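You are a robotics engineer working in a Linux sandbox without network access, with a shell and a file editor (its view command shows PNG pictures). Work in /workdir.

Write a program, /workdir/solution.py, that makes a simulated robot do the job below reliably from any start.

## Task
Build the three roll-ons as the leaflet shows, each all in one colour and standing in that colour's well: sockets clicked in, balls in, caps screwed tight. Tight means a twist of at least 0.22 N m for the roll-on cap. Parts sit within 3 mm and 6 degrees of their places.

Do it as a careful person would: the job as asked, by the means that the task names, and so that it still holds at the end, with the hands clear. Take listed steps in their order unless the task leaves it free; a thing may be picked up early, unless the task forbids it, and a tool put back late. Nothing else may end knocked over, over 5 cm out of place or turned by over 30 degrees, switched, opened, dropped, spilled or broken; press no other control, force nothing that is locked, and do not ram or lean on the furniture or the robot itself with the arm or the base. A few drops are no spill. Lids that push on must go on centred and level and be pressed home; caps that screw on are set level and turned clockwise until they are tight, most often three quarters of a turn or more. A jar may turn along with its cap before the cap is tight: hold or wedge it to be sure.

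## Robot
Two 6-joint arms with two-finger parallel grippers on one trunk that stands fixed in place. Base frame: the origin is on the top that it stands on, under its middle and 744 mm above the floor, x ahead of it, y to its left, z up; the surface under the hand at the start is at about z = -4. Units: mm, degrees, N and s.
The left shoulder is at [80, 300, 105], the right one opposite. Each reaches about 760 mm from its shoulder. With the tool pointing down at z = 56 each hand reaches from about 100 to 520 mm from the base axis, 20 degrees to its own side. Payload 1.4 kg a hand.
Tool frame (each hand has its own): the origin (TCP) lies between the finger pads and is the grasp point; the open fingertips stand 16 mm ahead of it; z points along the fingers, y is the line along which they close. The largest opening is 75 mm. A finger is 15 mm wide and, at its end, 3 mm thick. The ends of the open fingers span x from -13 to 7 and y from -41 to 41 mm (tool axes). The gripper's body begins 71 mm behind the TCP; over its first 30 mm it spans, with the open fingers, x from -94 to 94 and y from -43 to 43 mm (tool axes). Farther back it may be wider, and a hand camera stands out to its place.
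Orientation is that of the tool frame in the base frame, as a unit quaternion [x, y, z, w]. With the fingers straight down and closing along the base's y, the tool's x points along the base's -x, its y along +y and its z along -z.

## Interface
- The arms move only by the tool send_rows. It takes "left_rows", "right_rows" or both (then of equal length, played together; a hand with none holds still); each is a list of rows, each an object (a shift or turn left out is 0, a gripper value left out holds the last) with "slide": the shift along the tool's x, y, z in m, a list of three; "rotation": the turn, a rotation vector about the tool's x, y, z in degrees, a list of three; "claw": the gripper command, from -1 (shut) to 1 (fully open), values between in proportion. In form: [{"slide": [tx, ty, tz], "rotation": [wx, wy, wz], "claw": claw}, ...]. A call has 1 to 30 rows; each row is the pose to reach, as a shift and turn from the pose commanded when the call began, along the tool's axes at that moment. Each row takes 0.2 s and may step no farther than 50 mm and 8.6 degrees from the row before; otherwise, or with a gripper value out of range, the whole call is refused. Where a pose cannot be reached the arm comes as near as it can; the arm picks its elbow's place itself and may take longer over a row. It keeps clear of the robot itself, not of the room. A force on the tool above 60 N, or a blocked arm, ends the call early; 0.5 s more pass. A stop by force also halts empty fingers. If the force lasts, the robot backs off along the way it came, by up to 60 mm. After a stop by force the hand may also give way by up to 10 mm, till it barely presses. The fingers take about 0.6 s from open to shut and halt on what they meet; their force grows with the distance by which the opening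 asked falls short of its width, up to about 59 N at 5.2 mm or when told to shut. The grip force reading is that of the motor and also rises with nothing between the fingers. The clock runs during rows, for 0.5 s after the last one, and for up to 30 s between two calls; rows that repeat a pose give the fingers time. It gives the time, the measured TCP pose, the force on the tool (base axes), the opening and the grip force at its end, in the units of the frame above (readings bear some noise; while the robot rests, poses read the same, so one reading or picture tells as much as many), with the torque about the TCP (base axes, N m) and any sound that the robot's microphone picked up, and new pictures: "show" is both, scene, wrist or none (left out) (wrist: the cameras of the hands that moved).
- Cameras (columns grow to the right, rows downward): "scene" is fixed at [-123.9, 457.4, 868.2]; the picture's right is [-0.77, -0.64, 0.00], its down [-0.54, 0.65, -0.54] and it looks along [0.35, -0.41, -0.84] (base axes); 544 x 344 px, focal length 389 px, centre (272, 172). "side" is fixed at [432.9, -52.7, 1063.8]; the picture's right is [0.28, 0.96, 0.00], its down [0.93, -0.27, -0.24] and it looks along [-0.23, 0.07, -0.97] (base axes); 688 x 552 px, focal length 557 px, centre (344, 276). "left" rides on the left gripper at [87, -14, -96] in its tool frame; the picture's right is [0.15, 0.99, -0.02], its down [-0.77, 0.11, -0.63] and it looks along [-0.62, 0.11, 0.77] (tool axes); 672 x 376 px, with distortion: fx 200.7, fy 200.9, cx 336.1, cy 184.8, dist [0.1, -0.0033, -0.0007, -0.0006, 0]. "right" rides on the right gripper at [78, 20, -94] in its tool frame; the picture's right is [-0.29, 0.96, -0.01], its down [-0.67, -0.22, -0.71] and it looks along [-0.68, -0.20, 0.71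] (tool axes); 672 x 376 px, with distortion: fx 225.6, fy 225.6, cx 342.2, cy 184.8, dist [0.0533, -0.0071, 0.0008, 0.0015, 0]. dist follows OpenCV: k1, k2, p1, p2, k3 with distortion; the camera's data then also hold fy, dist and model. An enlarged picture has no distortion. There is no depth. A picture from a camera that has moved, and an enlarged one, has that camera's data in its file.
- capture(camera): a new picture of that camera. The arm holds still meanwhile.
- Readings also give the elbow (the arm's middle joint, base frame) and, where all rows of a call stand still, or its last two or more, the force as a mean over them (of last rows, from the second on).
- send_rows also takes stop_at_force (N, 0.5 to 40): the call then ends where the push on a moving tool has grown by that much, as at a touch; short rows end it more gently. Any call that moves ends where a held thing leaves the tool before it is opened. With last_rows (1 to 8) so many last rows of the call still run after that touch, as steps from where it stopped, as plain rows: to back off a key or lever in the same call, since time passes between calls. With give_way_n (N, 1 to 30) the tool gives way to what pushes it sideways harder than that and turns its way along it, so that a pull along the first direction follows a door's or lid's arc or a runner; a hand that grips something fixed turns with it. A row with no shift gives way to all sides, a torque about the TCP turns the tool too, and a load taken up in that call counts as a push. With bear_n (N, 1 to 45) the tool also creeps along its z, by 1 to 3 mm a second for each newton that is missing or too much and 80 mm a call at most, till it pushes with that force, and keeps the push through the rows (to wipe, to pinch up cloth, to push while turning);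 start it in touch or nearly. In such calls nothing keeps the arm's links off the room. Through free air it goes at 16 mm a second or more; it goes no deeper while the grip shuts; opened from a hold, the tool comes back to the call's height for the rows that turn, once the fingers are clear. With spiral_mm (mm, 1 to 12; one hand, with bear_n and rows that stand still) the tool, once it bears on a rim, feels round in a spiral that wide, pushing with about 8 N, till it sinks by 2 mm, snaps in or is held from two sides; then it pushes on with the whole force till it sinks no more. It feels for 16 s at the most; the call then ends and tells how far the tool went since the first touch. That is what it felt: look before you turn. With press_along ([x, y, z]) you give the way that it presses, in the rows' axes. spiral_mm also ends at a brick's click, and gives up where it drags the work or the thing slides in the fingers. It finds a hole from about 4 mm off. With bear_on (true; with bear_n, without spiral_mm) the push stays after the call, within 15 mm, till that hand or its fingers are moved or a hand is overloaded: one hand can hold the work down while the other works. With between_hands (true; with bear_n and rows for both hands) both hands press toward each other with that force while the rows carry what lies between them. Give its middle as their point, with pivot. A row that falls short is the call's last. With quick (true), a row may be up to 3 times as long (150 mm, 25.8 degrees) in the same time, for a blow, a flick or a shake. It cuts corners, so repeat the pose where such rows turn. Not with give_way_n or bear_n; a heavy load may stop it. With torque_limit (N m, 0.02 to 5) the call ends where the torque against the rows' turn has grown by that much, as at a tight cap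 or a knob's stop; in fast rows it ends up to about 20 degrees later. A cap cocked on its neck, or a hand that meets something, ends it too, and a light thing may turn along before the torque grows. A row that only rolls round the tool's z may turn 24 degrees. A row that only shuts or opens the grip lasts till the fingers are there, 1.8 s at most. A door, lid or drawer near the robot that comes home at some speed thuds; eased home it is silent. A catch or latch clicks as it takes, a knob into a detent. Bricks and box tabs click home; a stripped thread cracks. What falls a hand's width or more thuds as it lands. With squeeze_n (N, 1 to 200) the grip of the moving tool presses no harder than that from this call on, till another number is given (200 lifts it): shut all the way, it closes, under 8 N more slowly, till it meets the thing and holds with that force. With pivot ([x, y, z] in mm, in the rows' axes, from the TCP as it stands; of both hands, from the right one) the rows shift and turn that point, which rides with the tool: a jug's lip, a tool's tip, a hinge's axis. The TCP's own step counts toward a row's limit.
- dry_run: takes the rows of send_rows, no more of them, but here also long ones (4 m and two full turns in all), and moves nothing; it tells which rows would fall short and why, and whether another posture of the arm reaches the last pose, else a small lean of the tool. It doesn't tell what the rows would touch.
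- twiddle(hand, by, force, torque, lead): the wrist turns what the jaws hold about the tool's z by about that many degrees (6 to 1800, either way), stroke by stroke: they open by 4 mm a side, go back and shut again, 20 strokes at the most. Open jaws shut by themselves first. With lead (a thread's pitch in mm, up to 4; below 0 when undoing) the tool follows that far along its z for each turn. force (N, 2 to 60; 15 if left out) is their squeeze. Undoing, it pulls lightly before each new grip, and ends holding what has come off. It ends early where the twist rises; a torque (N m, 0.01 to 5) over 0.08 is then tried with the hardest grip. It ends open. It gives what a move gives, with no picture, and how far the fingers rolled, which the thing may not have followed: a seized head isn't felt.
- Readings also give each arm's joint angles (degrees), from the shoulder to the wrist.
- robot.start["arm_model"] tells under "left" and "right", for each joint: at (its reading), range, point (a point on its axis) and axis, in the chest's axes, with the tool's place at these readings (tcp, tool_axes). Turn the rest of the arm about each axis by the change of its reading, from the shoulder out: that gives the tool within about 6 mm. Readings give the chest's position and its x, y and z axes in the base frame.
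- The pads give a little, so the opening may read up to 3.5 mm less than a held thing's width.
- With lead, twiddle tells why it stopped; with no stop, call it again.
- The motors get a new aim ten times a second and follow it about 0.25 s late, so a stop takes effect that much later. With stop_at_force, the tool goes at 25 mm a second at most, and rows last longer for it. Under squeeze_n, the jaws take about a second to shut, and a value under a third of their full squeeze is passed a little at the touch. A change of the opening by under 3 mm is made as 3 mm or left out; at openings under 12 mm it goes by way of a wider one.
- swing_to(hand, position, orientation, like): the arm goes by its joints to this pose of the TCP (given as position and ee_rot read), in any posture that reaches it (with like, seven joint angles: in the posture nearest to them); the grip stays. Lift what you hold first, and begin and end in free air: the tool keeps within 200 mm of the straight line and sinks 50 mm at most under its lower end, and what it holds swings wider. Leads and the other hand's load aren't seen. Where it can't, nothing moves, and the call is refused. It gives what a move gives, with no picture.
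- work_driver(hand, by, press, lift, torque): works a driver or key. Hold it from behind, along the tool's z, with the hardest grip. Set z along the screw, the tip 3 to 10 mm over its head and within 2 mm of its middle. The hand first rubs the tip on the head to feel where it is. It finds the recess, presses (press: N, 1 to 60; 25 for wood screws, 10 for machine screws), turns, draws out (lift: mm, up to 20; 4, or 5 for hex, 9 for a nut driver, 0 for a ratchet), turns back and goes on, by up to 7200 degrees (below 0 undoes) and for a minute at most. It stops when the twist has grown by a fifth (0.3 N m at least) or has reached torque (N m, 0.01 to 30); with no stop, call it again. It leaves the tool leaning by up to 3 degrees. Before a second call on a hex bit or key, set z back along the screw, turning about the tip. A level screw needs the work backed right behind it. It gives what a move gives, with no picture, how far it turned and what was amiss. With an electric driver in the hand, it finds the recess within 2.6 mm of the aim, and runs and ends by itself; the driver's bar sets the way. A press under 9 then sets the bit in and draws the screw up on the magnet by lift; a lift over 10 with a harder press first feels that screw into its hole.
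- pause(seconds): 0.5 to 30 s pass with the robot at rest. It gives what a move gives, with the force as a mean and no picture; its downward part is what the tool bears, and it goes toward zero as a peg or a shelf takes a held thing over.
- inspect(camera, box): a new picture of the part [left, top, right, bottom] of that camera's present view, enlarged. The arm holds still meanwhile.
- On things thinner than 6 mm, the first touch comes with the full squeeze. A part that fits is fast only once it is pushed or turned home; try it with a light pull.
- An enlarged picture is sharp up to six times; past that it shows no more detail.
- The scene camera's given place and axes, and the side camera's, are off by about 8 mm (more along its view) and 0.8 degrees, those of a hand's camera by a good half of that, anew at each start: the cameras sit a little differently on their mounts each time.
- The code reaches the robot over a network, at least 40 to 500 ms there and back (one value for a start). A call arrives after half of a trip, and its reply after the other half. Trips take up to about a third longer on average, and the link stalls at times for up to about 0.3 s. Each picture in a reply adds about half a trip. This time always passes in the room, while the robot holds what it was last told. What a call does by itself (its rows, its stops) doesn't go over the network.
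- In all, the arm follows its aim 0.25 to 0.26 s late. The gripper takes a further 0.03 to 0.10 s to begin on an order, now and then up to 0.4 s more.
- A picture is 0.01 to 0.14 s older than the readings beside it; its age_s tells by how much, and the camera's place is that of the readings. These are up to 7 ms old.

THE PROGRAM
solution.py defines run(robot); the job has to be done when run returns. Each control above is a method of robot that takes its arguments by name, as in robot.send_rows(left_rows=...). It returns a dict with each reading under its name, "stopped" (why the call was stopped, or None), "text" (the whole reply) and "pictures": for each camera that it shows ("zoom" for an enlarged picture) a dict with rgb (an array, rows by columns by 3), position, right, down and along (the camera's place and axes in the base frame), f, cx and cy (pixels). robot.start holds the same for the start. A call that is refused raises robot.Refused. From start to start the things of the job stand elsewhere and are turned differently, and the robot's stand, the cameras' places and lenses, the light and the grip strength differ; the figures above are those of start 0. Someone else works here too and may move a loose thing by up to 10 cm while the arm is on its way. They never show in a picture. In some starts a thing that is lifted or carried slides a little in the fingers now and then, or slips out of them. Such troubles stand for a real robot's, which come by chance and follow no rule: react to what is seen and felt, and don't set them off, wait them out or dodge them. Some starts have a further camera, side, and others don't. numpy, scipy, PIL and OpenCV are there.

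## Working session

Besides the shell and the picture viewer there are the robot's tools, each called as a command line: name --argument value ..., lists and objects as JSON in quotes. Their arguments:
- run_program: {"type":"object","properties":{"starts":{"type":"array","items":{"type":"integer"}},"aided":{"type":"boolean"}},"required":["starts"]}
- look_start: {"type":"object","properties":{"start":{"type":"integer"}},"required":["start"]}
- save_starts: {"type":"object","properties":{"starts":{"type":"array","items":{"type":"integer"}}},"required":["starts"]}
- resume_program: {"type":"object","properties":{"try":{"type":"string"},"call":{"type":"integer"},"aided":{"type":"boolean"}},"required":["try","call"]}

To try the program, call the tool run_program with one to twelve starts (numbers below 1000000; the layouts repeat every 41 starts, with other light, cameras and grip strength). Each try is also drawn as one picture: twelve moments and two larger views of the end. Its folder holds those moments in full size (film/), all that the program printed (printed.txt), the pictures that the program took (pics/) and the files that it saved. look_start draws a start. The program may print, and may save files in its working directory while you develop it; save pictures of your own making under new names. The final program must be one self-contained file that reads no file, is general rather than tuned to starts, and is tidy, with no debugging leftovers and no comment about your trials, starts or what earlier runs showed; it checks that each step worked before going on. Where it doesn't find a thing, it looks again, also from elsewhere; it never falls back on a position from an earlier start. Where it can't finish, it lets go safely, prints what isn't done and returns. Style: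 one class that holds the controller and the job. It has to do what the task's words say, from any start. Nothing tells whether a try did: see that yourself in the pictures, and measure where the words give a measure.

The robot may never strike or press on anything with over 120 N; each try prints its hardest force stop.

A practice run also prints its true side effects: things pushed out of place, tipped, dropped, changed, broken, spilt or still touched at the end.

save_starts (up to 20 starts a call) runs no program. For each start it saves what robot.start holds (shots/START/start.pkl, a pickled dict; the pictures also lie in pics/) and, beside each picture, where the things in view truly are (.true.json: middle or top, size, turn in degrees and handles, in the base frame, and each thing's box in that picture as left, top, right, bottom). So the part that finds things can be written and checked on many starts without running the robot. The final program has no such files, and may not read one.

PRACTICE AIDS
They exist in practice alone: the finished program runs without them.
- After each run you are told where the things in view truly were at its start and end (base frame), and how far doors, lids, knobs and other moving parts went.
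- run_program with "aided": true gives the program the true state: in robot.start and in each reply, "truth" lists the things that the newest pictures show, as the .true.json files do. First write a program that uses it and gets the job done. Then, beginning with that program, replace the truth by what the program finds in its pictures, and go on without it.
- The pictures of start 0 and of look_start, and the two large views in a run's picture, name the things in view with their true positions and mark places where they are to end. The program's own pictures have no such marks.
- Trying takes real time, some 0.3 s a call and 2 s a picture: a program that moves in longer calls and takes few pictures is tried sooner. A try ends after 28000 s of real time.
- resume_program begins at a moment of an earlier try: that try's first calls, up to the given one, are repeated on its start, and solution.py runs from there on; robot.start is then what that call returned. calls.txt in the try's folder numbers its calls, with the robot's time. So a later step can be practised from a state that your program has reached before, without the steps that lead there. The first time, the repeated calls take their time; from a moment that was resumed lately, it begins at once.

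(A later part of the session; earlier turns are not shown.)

```bash
cd /workdir && cat src/c_see.py
```

```text
    # ---- Seeing ----

    @staticmethod
    def make_view(picture):
        """A picture with its lens, its colours balanced, and how much of each colour it shows."""
        axes = np.transpose([picture["right"], picture["down"], picture["along"]])
        lens = np.array([[picture["f"], 0, picture["cx"] - 0.5],
                         [0, picture.get("fy", picture["f"]), picture["cy"] - 0.5], [0, 0, 1]])
        image = cv2.GaussianBlur(np.float32(picture["rgb"]), (0, 0), 0.7)
        some = image.reshape(-1, 3)[::11] + 1
        grey = np.vstack([some[some.min(1) > 0.68 * some.max(1)], np.ones(3)])
        image /= np.median(grey / grey.mean(1, keepdims=True), 0)
        red, green, blue = cv2.split(image)
        light = np.maximum(np.maximum(red, green), blue)
        tones = {"pink": red - green - np.maximum(green - blue, 0),
                 "green": 1.35 * (green - np.maximum(red, blue)),
                 "blue": 0.85 * (blue - red - 2 * np.maximum(green - 0.75 * blue, 0))}
        tones = {colour: tone / (light + 12) for colour, tone in tones.items()}
        return Record(pose=pose(Rotation.from_matrix(axes).as_matrix(), picture["position"]),
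                      lens=lens, warp=np.array(picture.get("dist", np.zeros(5)), float),
                      focal=picture["f"], image=image, light=light, tones=tones,
                      plain=np.max(list(tones.values()), 0) < 0.17,
                      corner=np.array(light.shape[::-1]) - 1)

    @staticmethod
    def project(view, points):
        """The pixels of points given in the camera's frame."""
        flat = np.clip(points[:, :2] / np.maximum(points[:, 2:], 1), -20, 20)
        (k1, k2, p1, p2, _), (x, y) = view.warp, np.clip(flat, -2, 2).T
        r2 = np.minimum(x * x + y * y, 4)
        flat = flat * (1 + k1 * r2 + k2 * r2 * r2)[:, None] + np.c_[
            2 * p1 * x * y + p2 * (r2 + 2 * x * x), p1 * (r2 + 2 * y * y) + 2 * p2 * x * y]
        return flat @ view.lens[:2, :2] + view.lens[:2, 2]

    def sample(self, view, layer, points):
        column, row = np.clip(self.project(view, points).round(), 0, view.corner).astype(int).T
        return layer[row, column]

    @staticmethod
    def rays(view, pixels):
        flat = cv2.undistortPointsIter(np.float64(pixels).reshape(-1, 1, 2), view.lens, view.warp,
                                       None, None, (cv2.TERM_CRITERIA_COUNT, 20, 0))[:, 0]
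        return unit(np.c_[flat, np.ones(len(flat))])

    @staticmethod
    def in_sight(view, pixels):
        """Which pixels lie in the picture and not on a gripper."""
        column, row = np.clip(pixels.round(), 0, view.corner).astype(int).T
        return ((pixels > 4) & (pixels < view.corner - 4)).all(1) & ~view.hidden[row, column]

    def photograph(self, arm, subjects):
        """A view from a hand's camera, enlarged on the given parts if there are any."""
        box = None
        if subjects:
            cube = np.vstack([np.eye(3), -np.eye(3)]) * 42
            points = np.vstack([self.middle(p) + cube for p in subjects])
            pixels = self.project(arm.view, carry(inv(self.camera(arm)[0]), points))
            box = np.clip([pixels.min(0), pixels.max(0)], 0, arm.view.corner).astype(int)
        if box is not None and 20 < (box[1] - box[0]).min() and (
                box[1] - box[0] < 0.85 * arm.view.corner).all():
            picture = self.robot.inspect(camera=arm.name, box=box.ravel().tolist())
            view = self.make_view(picture["pictures"]["zoom"])
        else:
            view = self.make_view(self.robot.capture(camera=arm.name)["pictures"][arm.name])
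        view.pose = self.camera(arm)[0]
        hands = np.zeros(view.light.shape, np.uint8)
        for hand in self.arms:
            for block in carry(inv(view.pose) @ self.where(hand), hand_blocks(hand.opening)):
                if block[:, 2].min() > 0:
                    hull = cv2.convexHull(np.int32(self.project(view, block)))
                    cv2.fillConvexPoly(hands, hull, 1)
        view.hands = cv2.distanceTransform(1 - hands, cv2.DIST_L2, 3) < view.focal * 0.03
        dark = np.uint8(view.hands & view.plain & (view.light < 75))
        view.hidden = cv2.dilate(dark, np.ones((7, 7))) > 0
        return view

    def render(self, scene, rays):
        """For each ray, the index of the scene's part that it meets in its colour (-1: in
        another colour, -2: none). A scene lists (part, pose in the camera's frame)."""
        nearest, which = np.full(len(rays), np.inf), np.full(len(rays), -2)
        for index, (part, frame) in enumerate(scene):
            middle = carry(frame, UP * HEIGHT[part.kind] * self.size / 2)
            near = np.flatnonzero(middle @ middle - (rays @ middle) ** 2 < 46 ** 2)
            if len(near):
                far, coloured = first_hit(SHAPES[part.kind], inv(frame)[:3, 3] / self.size,
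                                          rays[near] @ frame[:3, :3])
                closer = far < nearest[near]
                nearest[near[closer]] = far[closer]
                which[near[closer]] = np.where(coloured[closer], index, -1)
        return which

    def trace(self, view, scene, index, reach):
        """Seeks a part's edges within reach of where the scene has them. Gives the outline's
        points in the part's frame, the planes through the camera in which they were found, and
        how many points should show."""
        part, frame = scene[index]
        eye = inv(frame)[:3, 3]
        pixel = norm(eye) / view.focal
        own, tangent, outward = outline(SHAPES[part.kind], eye / self.size, max(1.5, 1.5 * pixel))
        points = carry(frame, own * self.size)
        normal = unit(np.cross(points, tangent @ frame[:3, :3].T))
        normal *= np.sign((normal * (outward @ frame[:3, :3].T)).sum(1))[:, None]
        pixels = self.project(view, points)
        keep = (points[:, 2] > 0.45 * norm(points, axis=1)) & self.in_sight(view, pixels)
        keep &= is_crisp(part.kind, own[:, 2], eye / self.size, pixel)
        if keep.sum() >= 5:
            rays = np.vstack([points[keep] + off * normal[keep] for off in (-0.4, 0.4, 2)])
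            met = self.render(scene, unit(rays)).reshape(3, -1)
            alike = np.array([p.colour == part.colour for p, _ in scene] + [False, False])
            keep[keep] = (met[0] == index) & ~alike[met[1]] & ~alike[met[2]]
        if keep.sum() < 5:
            return Record(part=part, points=np.zeros((0, 3)), planes=np.zeros((0, 3)), due=0,
                          pixel=pixel, far=norm(eye))
        own, points, normal, pixels = own[keep], points[keep], normal[keep], pixels[keep]
        along = unit(self.project(view, points + 0.1 * unit(np.cross(points, normal))) - pixels)
        across = along[:, ::-1] * (1, -1)
        span = np.ceil(max(2.5, reach / pixel))
        steps = np.arange(-span - 4, span + 4.1, 0.5)
        grid = np.float32(pixels[:, None] + steps[:, None] * across[:, None])
        colours = cv2.remap(view.image, grid, None, cv2.INTER_LINEAR, None, cv2.BORDER_REPLICATE)
        if part.colour == "white":
            level = np.log(colours + 10)
            drop = np.minimum(np.abs(level[:, 4:-12] - level[:, 12:-4]).max(2), 1)
            drop -= 2.5 * np.abs(level[:, :-16] - level[:, 3:-13]).max(2)
            merged = 0
        else:
            tone = np.clip(cv2.remap(view.tones[part.colour], grid, None, cv2.INTER_LINEAR, None,
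                                     cv2.BORDER_REPLICATE), 0, 0.4)
            drop, merged = tone[:, 3:-13] - tone[:, 13:-3], (tone.min(1) > 0.2).sum()
        drop = drop * (1 - 0.4 * (steps[8:-8] / (span + 1)) ** 2)
        best, found = drop.argmax(1), drop.max(1) > 0.12
        window = colours[np.arange(len(best))[:, None], best[:, None] + np.arange(17)]
        contrast = window[:, 1:4].mean(1) - window[:, -4:-1].mean(1)
        slope = -np.diff((window * contrast[:, None]).sum(2))
        slope = np.maximum(slope - 0.35 * slope.max(1, keepdims=True), 0) + 1e-9
        off = steps[best] + 0.25 + 0.5 * (slope @ np.arange(16)) / slope.sum(1)
        edge = pixels + off[:, None] * across
        found &= self.in_sight(view, edge)
        planes = unit(np.cross(self.rays(view, edge + along), self.rays(view, edge)))
        return Record(part=part, points=own[found], planes=planes[found],
                      due=len(own) - 0.5 * merged, pixel=pixel, far=norm(eye))

    def match(self, view, scene, members, reach, tilt=3 * DEG):
        """Moves the scene's parts with the given indices, as one, onto their edges."""
        scene = list(scene)
        first, frame = scene[members[0]]
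        centre = carry(frame, UP * HEIGHT[first.kind] * self.size / 2)
        prior = np.diag(1 / np.square([max(reach, 5)] * 3 + [tilt] * 3))
        motion = np.zeros(6)
        for reach in [reach] + list(np.geomspace(reach, 1.5, int(2 * np.log(reach)) + 1)):
            traces = [self.trace(view, scene, index, reach) for index in members]
            planes, due = np.vstack([t.planes for t in traces]), sum(t.due for t in traces)
            if len(planes) < 12:
                return Record(quality=0.0, due=due)
            noise = max(0.3 * reach, 0.6 * traces[0].pixel)
            for _ in range(4):
                points = np.vstack([carry(scene[index][1], t.points * self.size)
                                    for index, t in zip(members, traces)])
                errors, slopes = (v * norm(centre) for v in misses(points, planes))
                rows = np.c_[slopes, np.cross(points - centre, slopes)]
                weighed = rows.T / (noise + errors ** 2 / (2 * noise)) ** 2 * 40 / len(errors)
                cover = inv(weighed @ rows + prior)
                step = -cover @ (weighed @ errors + prior @ motion)
                move = pose(turn(step[3:]), centre + step[:3]) @ pose(place=-centre)
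                motion, centre = motion + step, centre + step[:3]
                for index in members:
                    scene[index] = scene[index][0], move @ scene[index][1]
        quality = (np.abs(errors) < 0.35 + 0.5 * traces[0].pixel).sum() / due
        return Record(quality=quality, due=due, traces=traces, shift=motion[:3], centre=centre,
                      cover=cover[:3, :3], scene=scene)

    def fill(self, view, scene, members):
        """The largest share in sight of any of some parts, and how much is in their colour."""
        share = shown = right = 0
        for index in members:
            part, frame = scene[index]
            spots = np.random.default_rng(0).uniform((-1, -1, 0), (1, 1, 1), (300, 3))
            spots *= np.array([RADIUS[part.kind]] * 2 + [HEIGHT[part.kind]]) * self.size
            rays = unit(carry(frame, spots))
            whole = (self.render([scene[index]], rays) == 0).sum()
            rays = rays[(self.render(scene, rays) == index) & (rays[:, 2] > 0.45)]
            pixels = self.project(view, rays * 100)
            column, row = pixels[self.in_sight(view, pixels)].round().astype(int).T
            mask = view.plain if part.colour == "white" else view.tones[part.colour] > 0.14
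            shown, right = shown + len(row), right + mask[row, column].sum()
            share = max(share, len(row) / max(whole, 1))
        return share, right / max(shown, 1)

    def is_hollow(self, view, part, frame):
        """Whether the top of a part is darker in its middle than on its rim."""
        lights = []
        for radius in (9, 18.8):
            ring = revolve((radius, HEIGHT[part.kind]), np.arange(24) * np.pi / 12) * self.size
            lights.append(np.median(self.sample(view, view.light, carry(frame, ring))))
        return lights[0] < 0.88 * lights[1]

    def gauge_ball(self, view, ball):
        """Notes whether a socket shows its ball, and how high: by how much of the rim it hides."""
        socket = inv(view.pose) @ self.where(ball.on)
        rim, middle = (carry(socket, self.size * np.vstack(
            [revolve((radius, HEIGHT["socket"]), np.arange(90) * np.pi / 45) for radius in radii]))
            for radii in ((18.4, 19.4), (5, 10)))
        rim, middle = (ring[self.in_sight(view, self.project(view, ring))] for ring in (rim, middle))
        coloured = view.tones[ball.on.colour] > 0.17
        ball.seen = len(rim) > 110 and self.sample(view, coloured, middle).mean() < 0.2
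        if ball.seen and not ball.home and view.focal > 3 * norm(socket[:3, 3]):
            heights = np.arange(-1, 9, 0.5)
            centres = carry(socket, np.outer(
                heights + (FITS["ball"].seat + RADIUS["ball"]) * self.size, UP))[:, None]
            nearest = unit(rim) * np.minimum((centres * unit(rim)).sum(2), norm(rim, axis=1))[..., None]
            free = norm(nearest - centres, axis=2) > RADIUS["ball"] * self.size
            wrong = (free != self.sample(view, coloured, rim)).sum(1)
            self.state[ball.at[2]] = heights[wrong <= wrong.min() + 1].mean()

    def ball_scores(self, view, pixels, far):
        """How much brighter a ball at each pixel and distance would be than what is round it."""
        even = np.log(cv2.morphologyEx(view.image.min(2), cv2.MORPH_OPEN, np.ones((5, 5))) + 10)
        rays = self.rays(view, pixels)
        first = unit(np.cross(rays, (0, 1, 0)))
        steps = []
        for angle in np.arange(12) * np.pi / 6:
            arm = (np.cos(angle) * first + np.sin(angle) * np.cross(rays, first)) * RADIUS["ball"]
            inner, outer = (self.sample(view, even, rays * far[:, None] + arm * self.size * share)
                            for share in (0.6, 1.3))
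            steps.append(inner - outer)
        return np.sort(steps, 0)[1:7].mean(0)

    def spots(self, view, colour):
        """Pixels in the middle of patches that may be parts of a colour, the likeliest first."""
        rows, columns = np.mgrid[:view.corner[1] + 1:3, :view.corner[0] + 1:3]
        pixels = np.c_[columns.ravel(), rows.ravel()]
        fall = np.minimum(self.rays(view, pixels) @ view.pose[2, :3], -1e-3)
        far = (self.table + 22 - view.pose[2, 3]) / fall
        if colour == "white":
            scores = self.ball_scores(view, pixels, far) - 0.12
        else:
            mask = np.uint8(view.tones[colour] > 0.17)
            mask = cv2.morphologyEx(mask, cv2.MORPH_OPEN, np.ones((2, 2)))
            borders = cv2.findContours(mask, cv2.RETR_EXTERNAL, cv2.CHAIN_APPROX_SIMPLE)[0]
            cv2.drawContours(mask, borders, -1, 1, -1)
            widths = cv2.distanceTransform(np.pad(mask, 1), cv2.DIST_L2, 5)[1:-1:3, 1:-1:3]
            scores = widths.ravel() * far / view.focal - 6
        scores = np.float32(scores * (far < 520)).reshape(rows.shape)
        peaks = np.flatnonzero((scores > 0) & (scores >= cv2.dilate(scores, np.ones((7, 7)))))
        return pixels[peaks[np.argsort(-scores.ravel()[peaks])]]

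    def scene(self, view, parts):
        return [(part, inv(view.pose) @ self.where(part)) for part in parts]

    def identify(self, view, known, pixel, choices):
        """The best match, if any is good, of one of some parts, standing at a pixel."""
        ray = view.pose[:3, :3] @ self.rays(view, pixel)[0]
        slack = 9 + 350 * np.sqrt(self.cover[self.size_at, self.size_at]) + 2 * view.doubt
        best = None
        for part in choices:
            was, part.on = part.on, "table"
            stack = [(p, inv(self.where(part)) @ self.where(p)) for p in self.stack(part)]
            part.on = was
            top = max(frame[2, 3] + HEIGHT[p.kind] * self.size for p, frame in stack)
            floor = self.table + (part.kind != "well") * TRAY_FLOOR
            members = [i for i, (p, _) in enumerate(stack) if p is part or p.kind != "ball"]
            for share in (0.8, 0.3) if top > 55 else (0.5 if part.kind == "ball" else 0.7,):
                place = view.pose[:3, 3] + ray * (floor + share * top - view.pose[2, 3]) / ray[2]
                foot = inv(view.pose) @ pose(place=np.r_[place[:2], floor])
                fit = self.match(view, [(p, foot @ f) for p, f in stack] + known, members, 14)
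                if fit.quality < (best.quality if best else 0.7) or fit.due < 30:
                    continue
                fit.part, fit.frame = part, view.pose @ fit.scene[0][1]
                shown, right = self.fill(view, fit.scene, members)
                if (part.kind in ("bottle", "socket", "cap")
                        and self.is_hollow(view, *fit.scene[0]) == (part.kind == "cap")):
                    continue
                if (abs(fit.frame[2, 3] - floor) < slack and right > 0.85 and fit.frame[0, 3] > 110
                        and shown > 0.6 and fit.frame[2, 2] > np.cos(13 * DEG)):
                    best = fit
        return best

    def discover(self, view, missing):
        """Looks for the missing parts in those patches of colour that nothing else explains."""
        traces = []
        for colour in sorted({part.colour for part in missing}):
            for pixel in self.spots(view, colour)[:10]:
                choices = list({p.kind: p for p in missing[::-1]
                                if p.colour == colour and not p.seen}.values())
                gone = [p for lost in missing if not lost.seen for p in self.stack(lost)]
                known = self.scene(view, [p for p in self.placed() if p not in gone])
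                around = pixel + view.focal / 70 * np.array([(0, 0), (1, 1), (1, -1), (-1, 1), (-1, -1)])
                alike = [entry for entry in known if entry[0].colour == colour]
                if not choices or (self.render(alike, self.rays(view, around)) > -2).any():
                    continue
                fit = self.identify(view, known, pixel, choices)
                if fit is None or any(norm((view.pose @ f - fit.frame)[:3, 3]) < 25
                                      for _, f in known):
                    continue
                self.put(fit.part, "table", pose(place=fit.frame[:3, 3]), (30, 30, 30), 5)
                fit.part.first_eye = view.pose[:3, 3]
                for trace in fit.traces:
                    trace.part.seen = True
                traces += fit.traces
        return traces

    @staticmethod
    def is_found(part):
        """A part counts as found once it has been seen from two places."""
        return part.on is not None and part.first_eye is None

    def confirm(self, part):
        """Takes a part as found, and as standing upright on the table or on a tray."""
        part.first_eye, at = None, part.at[2]
        floor = 0 if part.kind == "well" else TRAY_FLOOR
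        error = abs(self.state[at] - floor)
        if error ** 2 > 9 * (self.cover[at, at] + 0.16):
            self.doubt(part.at[:3], error)
        self.pin(part.at[2:5], [max(0.4, error / 4), 0.2 * DEG, 0.2 * DEG], (floor, 0, 0))

    def groups(self, placed):
        """The indices of the placed parts, in lists of those that are known to move as one."""
        groups = []
        for index, part in enumerate(placed):
            if part.on not in self.parts or self.cover[part.at[:3], part.at[:3]].sum() > 2:
                groups.append([index])
            elif part.kind != "ball":
                groups[-1].append(index)
        return groups

    def loosen(self, part, far):
        """Allows that a part has moved that far. The three wells move as one."""
        if part.kind == "well":
            rows = np.zeros((3, len(self.state)))
            for well in self.wells():
                x, y = (self.state[well.at[:2]] - self.state[part.at[:2]]) / 80
                rows[:, well.at[:2]] = (1, 0), (0, 1), (-y, x)
                self.doubt(well.at[:2], 0.2 * far)
            self.cover += rows.T @ rows * far ** 2
        elif part.on in self.arms:
            self.doubt(part.at, (far, 0.15 * far, far, 0.5 * DEG, min(far, 4) * 2 * DEG, 0.5 * DEG))
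        else:
            self.doubt(part.at[:3], (far, far, 0.3 * far if part.on == "table" else far))

    def track(self, arm, view, scene, members):
        """The match, if any is good, of some parts near where they are thought to be. It is
        sought farther off only where that gives a clearly better one."""
        root, best, least = scene[members[0]][0], None, 0.55
        near = np.clip(2 * np.sqrt(np.trace(self.spread(arm, root, self.middle(root)))), 2.5, 25)
        for reach in [near] + [10] * int(near < 7):
            if least < 0.9:
                fit = self.match(view, scene, members, reach, (3 + 7 * (root.on in self.arms)) * DEG)
                if fit.quality > least and fit.due > 20 and self.fill(view, fit.scene, members)[1] > 0.8:
                    best, least = fit, fit.quality + 0.2
        return best

    def has_moved(self, arm, scene, members, fit):
        """Whether a match disagrees with where its parts were thought to be."""
        root = scene[members[0]][0]
        if root.on is arm:
            gaps = [t.far * misses(carry(scene[index][1], t.points * self.size), t.planes)[0]
                    for index, t in zip(members, fit.traces)]
            return np.percentile(np.abs(np.concatenate(gaps)), 60) > 0.45
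        spread = self.spread(arm, root, self.middle(root)) + fit.cover + 0.1 * np.eye(3)
        return fit.shift @ inv(spread) @ fit.shift > 14

    def spread(self, arm, part, point):
        """The covariance of a point of a part (or of the table), in a hand camera's frame."""
        camera, moves = self.camera(arm)
        moves = (self.frame(part) if part else self.seat("well", "table"))[1] - moves
        rows = camera[:3, :3].T @ (moves[:3] + np.cross(moves[3:].T, point).T)
        return rows @ self.cover @ rows.T

    def absorb(self, arm, prior, traces, widths):
        """Fits the unknowns to traced edges, ever less tolerant of stray ones."""
        cover = self.cover
        traces = [t for t in traces if len(t.points)]
        for width in widths if traces else ():
            camera, camera_moves = self.camera(arm)
            all_rows, all_errors = [], []
            for t in traces:
                frame, moves = self.frame(t.part)
                points = carry(frame, t.points * self.size)
                errors, slopes = misses(points - camera[:3, 3], t.planes @ camera[:3, :3].T)
                rows = np.c_[slopes, np.cross(points, slopes)] @ (moves - camera_moves)
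                rows[:, self.size_at] += (t.points @ frame[:3, :3].T * slopes).sum(1)
                noise = (0.07 + 0.25 * t.pixel) / t.far * (2 if t.part.kind == "ball" else 1)
                weight = min(1, 25 / len(errors)) ** 0.5 / noise / (1 + (errors / noise / width) ** 2)
                all_rows.append(rows * weight[:, None])
                all_errors.append(errors * weight)
            self.state, cover = self.weigh(prior, np.vstack(all_rows), np.concatenate(all_errors))
        return cover

    def find_wall(self, arm, view):
        """Sets the wall beside an arm as far out as the speckled table top has been seen."""
        grey = np.uint8(np.clip(view.image.mean(2), 0, 255))
        rough = cv2.blur(np.abs(np.log((grey + 25.0) / (cv2.medianBlur(grey, 9) + 25.0))), (9, 9))
        mask = cv2.erode(np.uint8((rough > 0.025) & view.plain & ~view.hands), np.ones((13, 13)))
        for border in cv2.findContours(mask, cv2.RETR_EXTERNAL, cv2.CHAIN_APPROX_NONE)[0]:
            if cv2.contourArea(border) > 600:
                arm.speckles.append((arm.q, self.rays(view, border[::6])))
        seen = [[(x, arm.side * 360, 0) for x in (60, 480)]]
        for q, rays in arm.speckles:
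            camera = self.camera(arm, q)[0]
            rays = rays @ camera[:3, :3].T
            far = (self.table - camera[2, 3]) / np.minimum(rays[:, 2], -1e-3)
            points = camera[:3, 3] + rays * far[:, None]
            seen.append(points[(far < 650) & (points[:, 0] < 620)])
        normals = unit(np.array([(slope, arm.side, 0) for slope in np.linspace(-0.17, 0.17, 35)]))
        limits = (np.vstack(seen) @ normals.T).max(0)
        best = np.argmin((limits - 370 * normals[:, 0]) / np.abs(normals[:, 1]))
        arm.wall = np.r_[normals[best], limits[best]]

    def look(self, arm, *subjects):
        """Takes a picture and learns from it. Afterwards part.seen tells what it showed."""
        self.forget(arm.rest_at, [0.6] * 3 + [0.15 * DEG] * 3)
        view = self.photograph(arm, subjects)
        ahead = carry(view.pose, (0, -80, 250))
        view.doubt = np.sqrt(view.pose[2, :3] @ self.spread(arm, None, ahead) @ view.pose[2, :3])
        placed = self.placed()
        scene, traces = self.scene(view, placed), []
        missing = sorted((p for p in self.parts if not self.is_found(p)), key=lambda p: bool(p.on))
        for part in self.parts:
            part.seen = False
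        for members in sorted(self.groups(placed), key=lambda g: norm(scene[g[0]][1][:3, 3])):
            root = placed[members[0]]
            shown = self.fill(view, scene, members)[0]
            if shown < 0.15 or norm(self.middle(root) - view.pose[:3, 3]) > 480:
                continue
            fit = self.track(arm, view, scene, members)
            if fit:
                if self.has_moved(arm, scene, members, fit):
                    if shown < 0.55:
                        continue
                    self.loosen(root, max(norm(fit.shift), 1))
                scene = fit.scene
                traces += fit.traces
                for index in members:
                    placed[index].seen = True
            elif shown > 0.55 and root.on == "table":
                missing.insert(0, root)
                if root.first_eye is not None:
                    root.on = None
        prior = self.state.copy()
        self.absorb(arm, prior, traces, (300, 100, 20, 6))
        view.pose = self.camera(arm)[0]
        before = self.state.copy()
        traces += self.discover(view, missing)
        prior = np.where(self.state == before, prior, self.state)
        self.absorb(arm, prior, traces, (300, 100, 20, 6))
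        view.pose = self.camera(arm)[0]
        scene = self.scene(view, self.placed())
        traces = [self.trace(view, scene, index, 1.5) for index, (p, _) in enumerate(scene) if p.seen]
        self.cover = self.absorb(arm, prior, traces, (4, 3))
        for part in self.parts:
            if part.seen and not self.is_found(part) and norm(
                    part.first_eye - view.pose[:3, 3]) > 40:
                self.confirm(part)
        view.pose = self.camera(arm)[0]
        for part in self.placed():
            if part.kind == "ball" and part.on in self.parts and part.on.seen:
                self.gauge_ball(view, part)
        if not subjects:
            self.find_wall(arm, view)
        return view
```

```bash
cd /workdir && sed -n 1,320p src/d_job.py
```

```text
    # ---- Finding the things ----

    def other(self, arm):
        return self.arms[arm is self.arms[0]]

    def survey(self):
        """Finds all parts, and calibrates each arm by viewing them in different postures."""
        for arm in self.arms:
            self.anchor(arm)
            self.travel(arm, self.lookout(arm, 0, 190), 75)
        for arm in self.arms:
            for bearing, distance, lean, roll in ((0, 190, 0, 0), (0, 300, 0, 0), (-10, 270, 0, -65),
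                                                  (-42, 300, 0, 0), (-35, 300, 0, 70),
                                                  (-25, 260, 25, 45), (-42, 290, 28, 0)):
                self.travel(arm, self.lookout(arm, arm.side * bearing * DEG, distance, lean * DEG,
                                              arm.side * roll * DEG, 125 if lean else 150))
                self.look(arm)
            self.park(arm)
        self.search(self.parts)

    def visit(self, point, beyond, *subjects):
        """Looks at a point with the nearer arm's hand held some way beyond it."""
        arm = min(self.arms, key=lambda arm: norm(point - arm.points[0]))
        distance = np.clip(norm((point - arm.points[0])[:2]) + beyond, 165, 410)
        self.park(self.other(arm))
        self.travel(arm, self.lookout(arm, self.bearing(arm, point), distance))
        self.look(arm, *subjects)

    def search(self, parts, near=None):
        """Looks about, first near a place, till the given parts are found."""
        posts = [np.array([x, y, self.table]) for y in (450, 250, 60, -100, -280, -450)
                 for x in (200, 320, 440)]
        if near is not None:
            posts = [near] + sorted(posts, key=lambda post: norm(post - near))
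        for post in [None] + posts:
            if post is not None:
                self.visit(post, -30)
            for part in parts:
                for beyond in (20, -40, 60):
                    if part.on and not self.is_found(part):
                        self.visit(self.middle(part), beyond, part)
            if all(map(self.is_found, parts)):
                return
        raise RuntimeError("not found: " + ", ".join(
            f"{p.colour} {p.kind}" for p in parts if not self.is_found(p)))

    def lose(self, part):
        part.last_place, part.on, part.home = self.middle(part), None, False

    # ---- Planning ----

    def hand_points(self, arm, opening, load=None):
        """Points on the gripper, its camera and its load, in the tool frame."""
        mix = np.array([[1, 0], [0.5, 0.5], [0, 1]])
        points = [(np.kron(np.kron(mix[:2], mix), mix) @ hand_blocks(opening)).reshape(-1, 3),
                  carry(arm.mount, [(x, y, z) for x in (-14, 14) for y in (-14, 14)
                                    for z in (-24, 2)])]
        for part in self.stack(load) if load else ():
            local = inv(self.where(arm)) @ self.where(part)
            points += [carry(local, revolve(corner[:2] * self.size, np.arange(12) * np.pi / 6))
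                       for corner in SHAPES[part.kind]]
        return np.vstack(points)

    def obstacles(self, *skipped):
        """A function that gives the least room between some points and the things around."""
        parts = [p for p in self.placed("table") if p not in skipped]
        middles = np.array([self.middle(p) for p in parts])[:, None]
        axes = np.array([self.where(p)[:3, 2] for p in parts])[:, None]
        radii, halves = self.size * np.array(
            [(54 if p.kind == "well" else RADIUS[p.kind], HEIGHT[p.kind] / 2) for p in parts]).T

        def room(points):
            off = points - middles
            along = (off * axes).sum(2)
            side = np.sqrt(np.maximum((off * off).sum(2) - along ** 2, 0)) - radii[:, None]
            over = np.abs(along) - halves[:, None]
            gap = np.where((side > 0) & (over > 0), np.hypot(side, over), np.maximum(side, over))
            return min(gap.min(), points[:, 2].min() - self.table - TRAY_FLOOR)
        return room

    def headroom(self, arm, q):
        """The room between an arm and the wall, its own shoulder, or the leaflet, which leans
        back behind the parts."""
        middles = np.array([self.middle(p) for p in self.placed() if p.on == "table"])
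        foot = middles[np.abs(middles[:, 1] - middles[:, 1].mean()) < 220, 0].max() + 60
        normal = np.array([np.cos(25 * DEG), 0, -np.sin(25 * DEG)])
        leaflet = np.r_[normal, normal @ (max(foot, self.where(arm, q)[0, 3] + 70), 0, self.table)]
        shoulder = norm(self.camera(arm, q)[0][:2, 3] - arm.points[0, :2]) - 112
        return min(self.gap_to(arm.wall, arm, q) - 5, self.gap_to(leaflet, arm, q), shoulder)

    def grip_on(self, kind, lean, roll):
        """The tool's pose that grips a part, in the part's frame."""
        attitude = turn(UP * roll) @ turn((0, np.pi - lean, 0))
        fit = FITS[kind]
        return pose(attitude, UP * fit.grip * self.size - attitude @ (-1, 0, fit.ahead))

    def grasp_pose(self, arm, kind, frame, lean, roll):
        """The tool's pose that grips a part standing at a frame."""
        height = UP * FITS[kind].grip * self.size
        foot = carry(frame, height) - height
        return pose(turn(UP * self.bearing(arm, foot)), foot) @ self.grip_on(kind, lean, roll)

    def width(self, part):
        return 2 * RADIUS[part.kind] * self.size

    def best_roll(self, arm, part, frame, lean, rise, room, push=0, sweep=0):
        """The (merit, roll) of the best grip on a part at a frame. From there the tool must be
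        able to rise, to push down and to turn clockwise by a sweep."""
        body, merits = self.hand_points(arm, self.width(part) + 16), np.full(len(ROLLS), -np.inf)
        for index, roll in enumerate(ROLLS):
            tool = self.grasp_pose(arm, part.kind, frame, lean, roll)
            low, high = (self.solve(arm, raised(tool, height), 3 * DEG, 1) for height in (0, rise))
            if low is None or high is None:
                continue
            aim = low + self.push(arm, low, frame[:3, 3], -UP * push)
            gap = min(self.headroom(arm, low),
                      *(room(carry(raised(tool, height), body)) for height in (0, 12, 30)))
            ease = min(self.leeway(arm, aim) / DEG, 15) / 5 + min(high[2] / DEG, 55) / 8
            if gap > 0 and self.leeway(arm, aim) > DEG and low[1] > -25 * DEG:
                strain = 1.5 * max(np.abs(aim - low).max() / DEG - 16, 0)
                merits[index] = min(gap, 8) + min(gap, 16) + ease - strain - 2 * abs(roll)
        count = int(round(sweep / (ROLLS[0] - ROLLS[1]))) + 1
        return max((merits[first:first + count].min(), ROLLS[first])
                   for first in range(len(ROLLS) - count + 1))

    def best_setting(self, arm, part, colour, lean, loose):
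        """The (merit, roll) for setting a part in its place, loosely or to drive it home."""
        fit, kind, there = FITS[part.kind], part.kind, self.where(self.part("well", colour))
        while kind != "well":
            there, kind = raised(there, FITS[kind].seat * self.size), FITS[kind].on
        room = self.obstacles(part, *self.stack(self.part("bottle", colour)))
        return self.best_roll(arm, part, there, lean, (fit.mouth - fit.seat) * self.size + 6, room,
                              *(() if loose else (fit.push, fit.sweep)))

    def plan(self, part, target):
        """Chooses the arm and the grip for a part. Where that grip cannot also drive it home,
        the part is to be set loosely and taken anew."""
        room = self.obstacles(part, *self.stack(self.part("bottle", target.colour)) * (part.on is target))
        ways = [True] if part.threaded else [False]
        if FITS[part.kind].push and part.on is not target:
            ways.append(True)
        best = Record(merit=-np.inf)
        for loose, lean, arm in product(ways, np.arange(0, 65, 8) * DEG, self.arms):
            merit = -7 * lean - 12 * lean ** 2 - 12 * loose - 6 * part.tried[arm.name, lean]
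            merit -= 15 * (arm.side * self.middle(part)[1] < -160)
            merit -= 45 * max(lean - 24 * DEG, 0) * (len(ways) > 1 and not loose)
            if merit + 2 * BEST_MERIT < best.merit:
                continue
            setting, last_roll = self.best_setting(arm, part, target.colour, lean, loose)
            merit += setting
            for first in np.array([0, 15, 30, 45]) * DEG if part.kind == "ball" else (lean,):
                if merit + BEST_MERIT - 7 * first > best.merit:
                    taking, roll = self.best_roll(arm, part, self.where(part), first, 30, room)
                    if merit + taking - 7 * first > best.merit:
                        best = Record(merit=merit + taking - 7 * first, arm=arm, take=(first, roll),
                                      lean=lean, roll=last_roll, loose=loose, target=target)
        if best.merit == -np.inf:
            raise RuntimeError("no arm reaches both places")
        part.tried[best.arm.name, best.lean] += 1
        return best

    def meeting(self, arm, bottle):
        """Where one hand best offers a roll-on to the other, and that one's grip on the bottle."""
        helper, side = self.other(arm), arm.side
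        axis = turn(UP * side * 30 * DEG) @ (0, side * np.cos(18 * DEG), np.sin(18 * DEG))
        across = unit(np.cross(axis, UP))
        hold = pose(turn(UP * -side * 45 * DEG) @ turn((0, -70 * DEG, 0)), UP * 24 * self.size)
        grips = [(arm, self.grip_on("cap", 0, roll * DEG)) for roll in (-75, 0, 75)]
        grips += [(arm, inv(self.where(bottle)) @ self.where(arm)),
                  (helper, hold), (helper, backed(hold, 60))]
        best = -np.inf, None
        for y in range(-160, 161, 20):
            frame = pose(np.c_[np.cross(across, axis), across, axis], (360, y, self.table + 235))
            qs = [(hand, self.solve(hand, frame @ grip, rounds=1)) for hand, grip in grips]
            if all(q is not None for _, q in qs):
                merit = min(min(self.leeway(hand, q) / DEG, 160 - q[2] / DEG,
                                self.gap_to(hand.wall, hand, q) / 2) for hand, q in qs)
                if merit > best[0]:
                    best = merit, frame
        if best[1] is None:
            raise RuntimeError("the hands cannot meet")
        return best[1], hold

    def ball_press(self, ball):
        """The arm and the tool's pose in which the fingertips best straddle a ball's top."""
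        centre, room = self.middle(ball), self.obstacles(ball, ball.on)
        arms = sorted(self.arms, key=lambda arm: norm(centre - arm.points[0]))
        for lean, arm, roll in product(np.arange(0, 41, 4) * DEG, arms, (90 * DEG, -90 * DEG)):
            tool = backed(pose(self.attitude(arm, centre, lean, 0) @ turn(UP * roll), centre),
                          16 + 13 * self.size)
            low, high = self.solve(arm, tool), self.solve(arm, raised(tool, 8))
            if (low is not None and high is not None and self.headroom(arm, low) > 0
                    and room(carry(tool, self.hand_points(arm, 22))) > 8
                    and self.leeway(arm, low + self.push(arm, low, centre, -UP * 45)) > DEG):
                return arm, tool
        raise RuntimeError("no arm can press on it")

    # ---- Handling ----

    def close_on(self, arm, part, goal):
        """Brings the open fingers round a part, to the pose that goal() gives, and shuts them."""
        expected = self.middle(part)
        self.follow(arm, self.line(arm, goal()))
        self.check_place(arm, part, expected, *self.stack(part.on if part.threaded else part))
        self.settle(arm, goal(), 1.3)
        if norm((goal() - self.where(arm))[:3, 3]) > 4:
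            raise RuntimeError("the fingers did not get round it")
        local = inv(self.where(arm)) @ self.where(part)
        self.grip(arm, 0, squeeze_n=FITS[part.kind].squeeze)
        if not -6 < arm.opening - self.width(part) < 3:
            raise RuntimeError("the grip missed it")
        local[1, 3] -= carry(local, UP * FITS[part.kind].grip * self.size)[1]
        return self.where(arm) @ local

    def check_place(self, arm, part, expected, *subjects):
        """Looks, and makes sure that a part is still where it was expected."""
        def is_there(*subjects):
            view, placed = self.look(arm, *subjects), self.placed()
            if part.kind == "well" and not part.seen and any(well.seen for well in self.wells()):
                return self.fill(view, self.scene(view, placed), [placed.index(part)])[0] < 0.4
            return part.seen
        if not (is_there(*subjects) or is_there(*() if subjects else (part,))):
            self.follow(arm, self.line(arm, backed(self.where(arm), 25)))
            if not (is_there(part) or is_there()):
                self.miss(part)
        if norm(self.middle(part) - expected) > 9:
            raise RuntimeError("something has been moved")

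    def miss(self, part):
        """Gives up the place of an unseen part, or that of the lowest unseen part under it."""
        while part.on in self.parts and not part.on.seen:
            part = part.on
        if part.on not in self.arms:
            self.lose(part)
        raise RuntimeError(f"the {part.colour} {part.kind} is not to be seen")

    def check_hold(self, arm):
        if arm.opening < self.width(self.held(arm)) - 9:
            raise RuntimeError("it slipped out")

    def take(self, part):
        """Grips a part as planned and lifts it."""
        def grasp():
            return self.grasp_pose(arm, part.kind, self.where(part), *part.plan.take)
        arm, clear = part.plan.arm, (HEIGHT[part.kind] - FITS[part.kind].grip) * self.size + 28
        self.park(self.other(arm), part)
        self.travel(arm, self.solve_near(arm, raised(grasp(), clear)), self.width(part) + 18)
        self.check_place(arm, part, self.middle(part))
        self.settle(arm, raised(grasp(), clear - 4), 3.5, 2)
        frame = self.close_on(arm, part, grasp)
        if part.on == "table":
            self.vacant.append((part.kind, self.where(part)))
        self.put(part, arm, frame, (1.5, 0.6, 1.5), 3)
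        if part.threaded:
            self.lift_roll_on(arm, part)
        else:
            self.follow(arm, self.line(arm, raised(self.where(arm), 25)))
            self.check_hold(arm)
            self.look(arm, part)

    def fitting_pose(self, arm, part, seat, height, attitude):
        """The tool's pose, in about an attitude, that has its part a height over a seat."""
        local = inv(self.where(arm)) @ self.where(part)
        point = UP * RADIUS["ball"] * self.size * (part.kind == "ball")
        place, lever = seat[:3, 3] + point + UP * height, carry(local, point)
        if part.kind != "ball":
            attitude = turn_between(attitude @ local[:3, 2], UP) @ attitude
        reached = self.where(arm, self.solve_near(arm, pose(attitude, place - attitude @ lever)))
        return pose(reached[:3, :3], place - reached[:3, :3] @ lever)

    def offset(self, part, target):
        """Where a part's foot is from its seat, in the seat's axes, and its tilt."""
        frame = inv(self.seat(part.kind, target)[0]) @ self.where(part)
        if part.kind == "ball":
            centre = UP * RADIUS["ball"] * self.size
            return carry(frame, centre) - centre, 0.0
        return frame[:3, 3], np.arccos(min(frame[2, 2], 1))

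    def line_up(self, arm, part, target):
        """Brings the held part just over the part that takes it. Gives a function for the
        tool's pose that has it at a height over its seat."""
        def above(height):
            return self.fitting_pose(arm, part, self.seat(part.kind, target)[0], height, attitude)
        fit, well, handle = FITS[part.kind], self.part("well", target.colour), self.stack(part)[-1]
        mouth, expected = (fit.mouth - fit.seat) * self.size, self.middle(well)
        merit, roll = self.best_setting(arm, handle, well.colour, handle.plan.lean,
                                        handle.plan.loose or handle.threaded)
        attitude = self.attitude(arm, expected, handle.plan.lean,
                                 roll if merit > -np.inf else handle.plan.roll)
        if merit == -np.inf and (above(0) @ inv(self.where(arm)) @ self.where(part))[2, 2] < 0.998 \
                and part.kind != "ball":
            self.put_back(arm)
            raise RuntimeError("its place is out of reach in this grip")
        self.park(self.other(arm))
        self.travel(arm, self.solve_near(arm, above(mouth + 16)))
        for attempt in range(6):
            self.check_hold(arm)
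            self.check_place(arm, well, expected, *self.stack(part), *self.stack(well))
            off, tilt = self.offset(part, target)
            if attempt and norm(off[:2]) < fit.within + 0.15 * (attempt - 1) and tilt < 1.5 * DEG:
                break
            goal = above(mouth + 4)
            self.follow(arm, self.line(arm, goal))
            self.settle(arm, goal, fit.within)
        return above

    def push(self, arm, q, point, force):
        """The joint offsets by which the tool exerts a force at a point."""
        tool, axes, points = self.forward(arm, q + self.state[arm.joints_at[0]])
        error = self.where(arm, q) @ inv(tool)
        axes, points = axes @ error[:3, :3].T, carry(error, points)
        return np.cross(axes, point - points) @ force / 1000 / STIFFNESS

    def bear(self, arm, q, point, forces):
        """Aims at the joint angles q and presses down at a point, ever harder, till it snaps."""
        self.heard = ""
        for force in forces:
            offsets = self.push(arm, q, point, -UP * force)
            aim = q + arm.bias + offsets * min(1, 18.5 * DEG / np.abs(offsets).max())
            stopped = self.attempt(self.command, arm, list(np.linspace(arm.aim_q, aim, 4)[1:]))
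```

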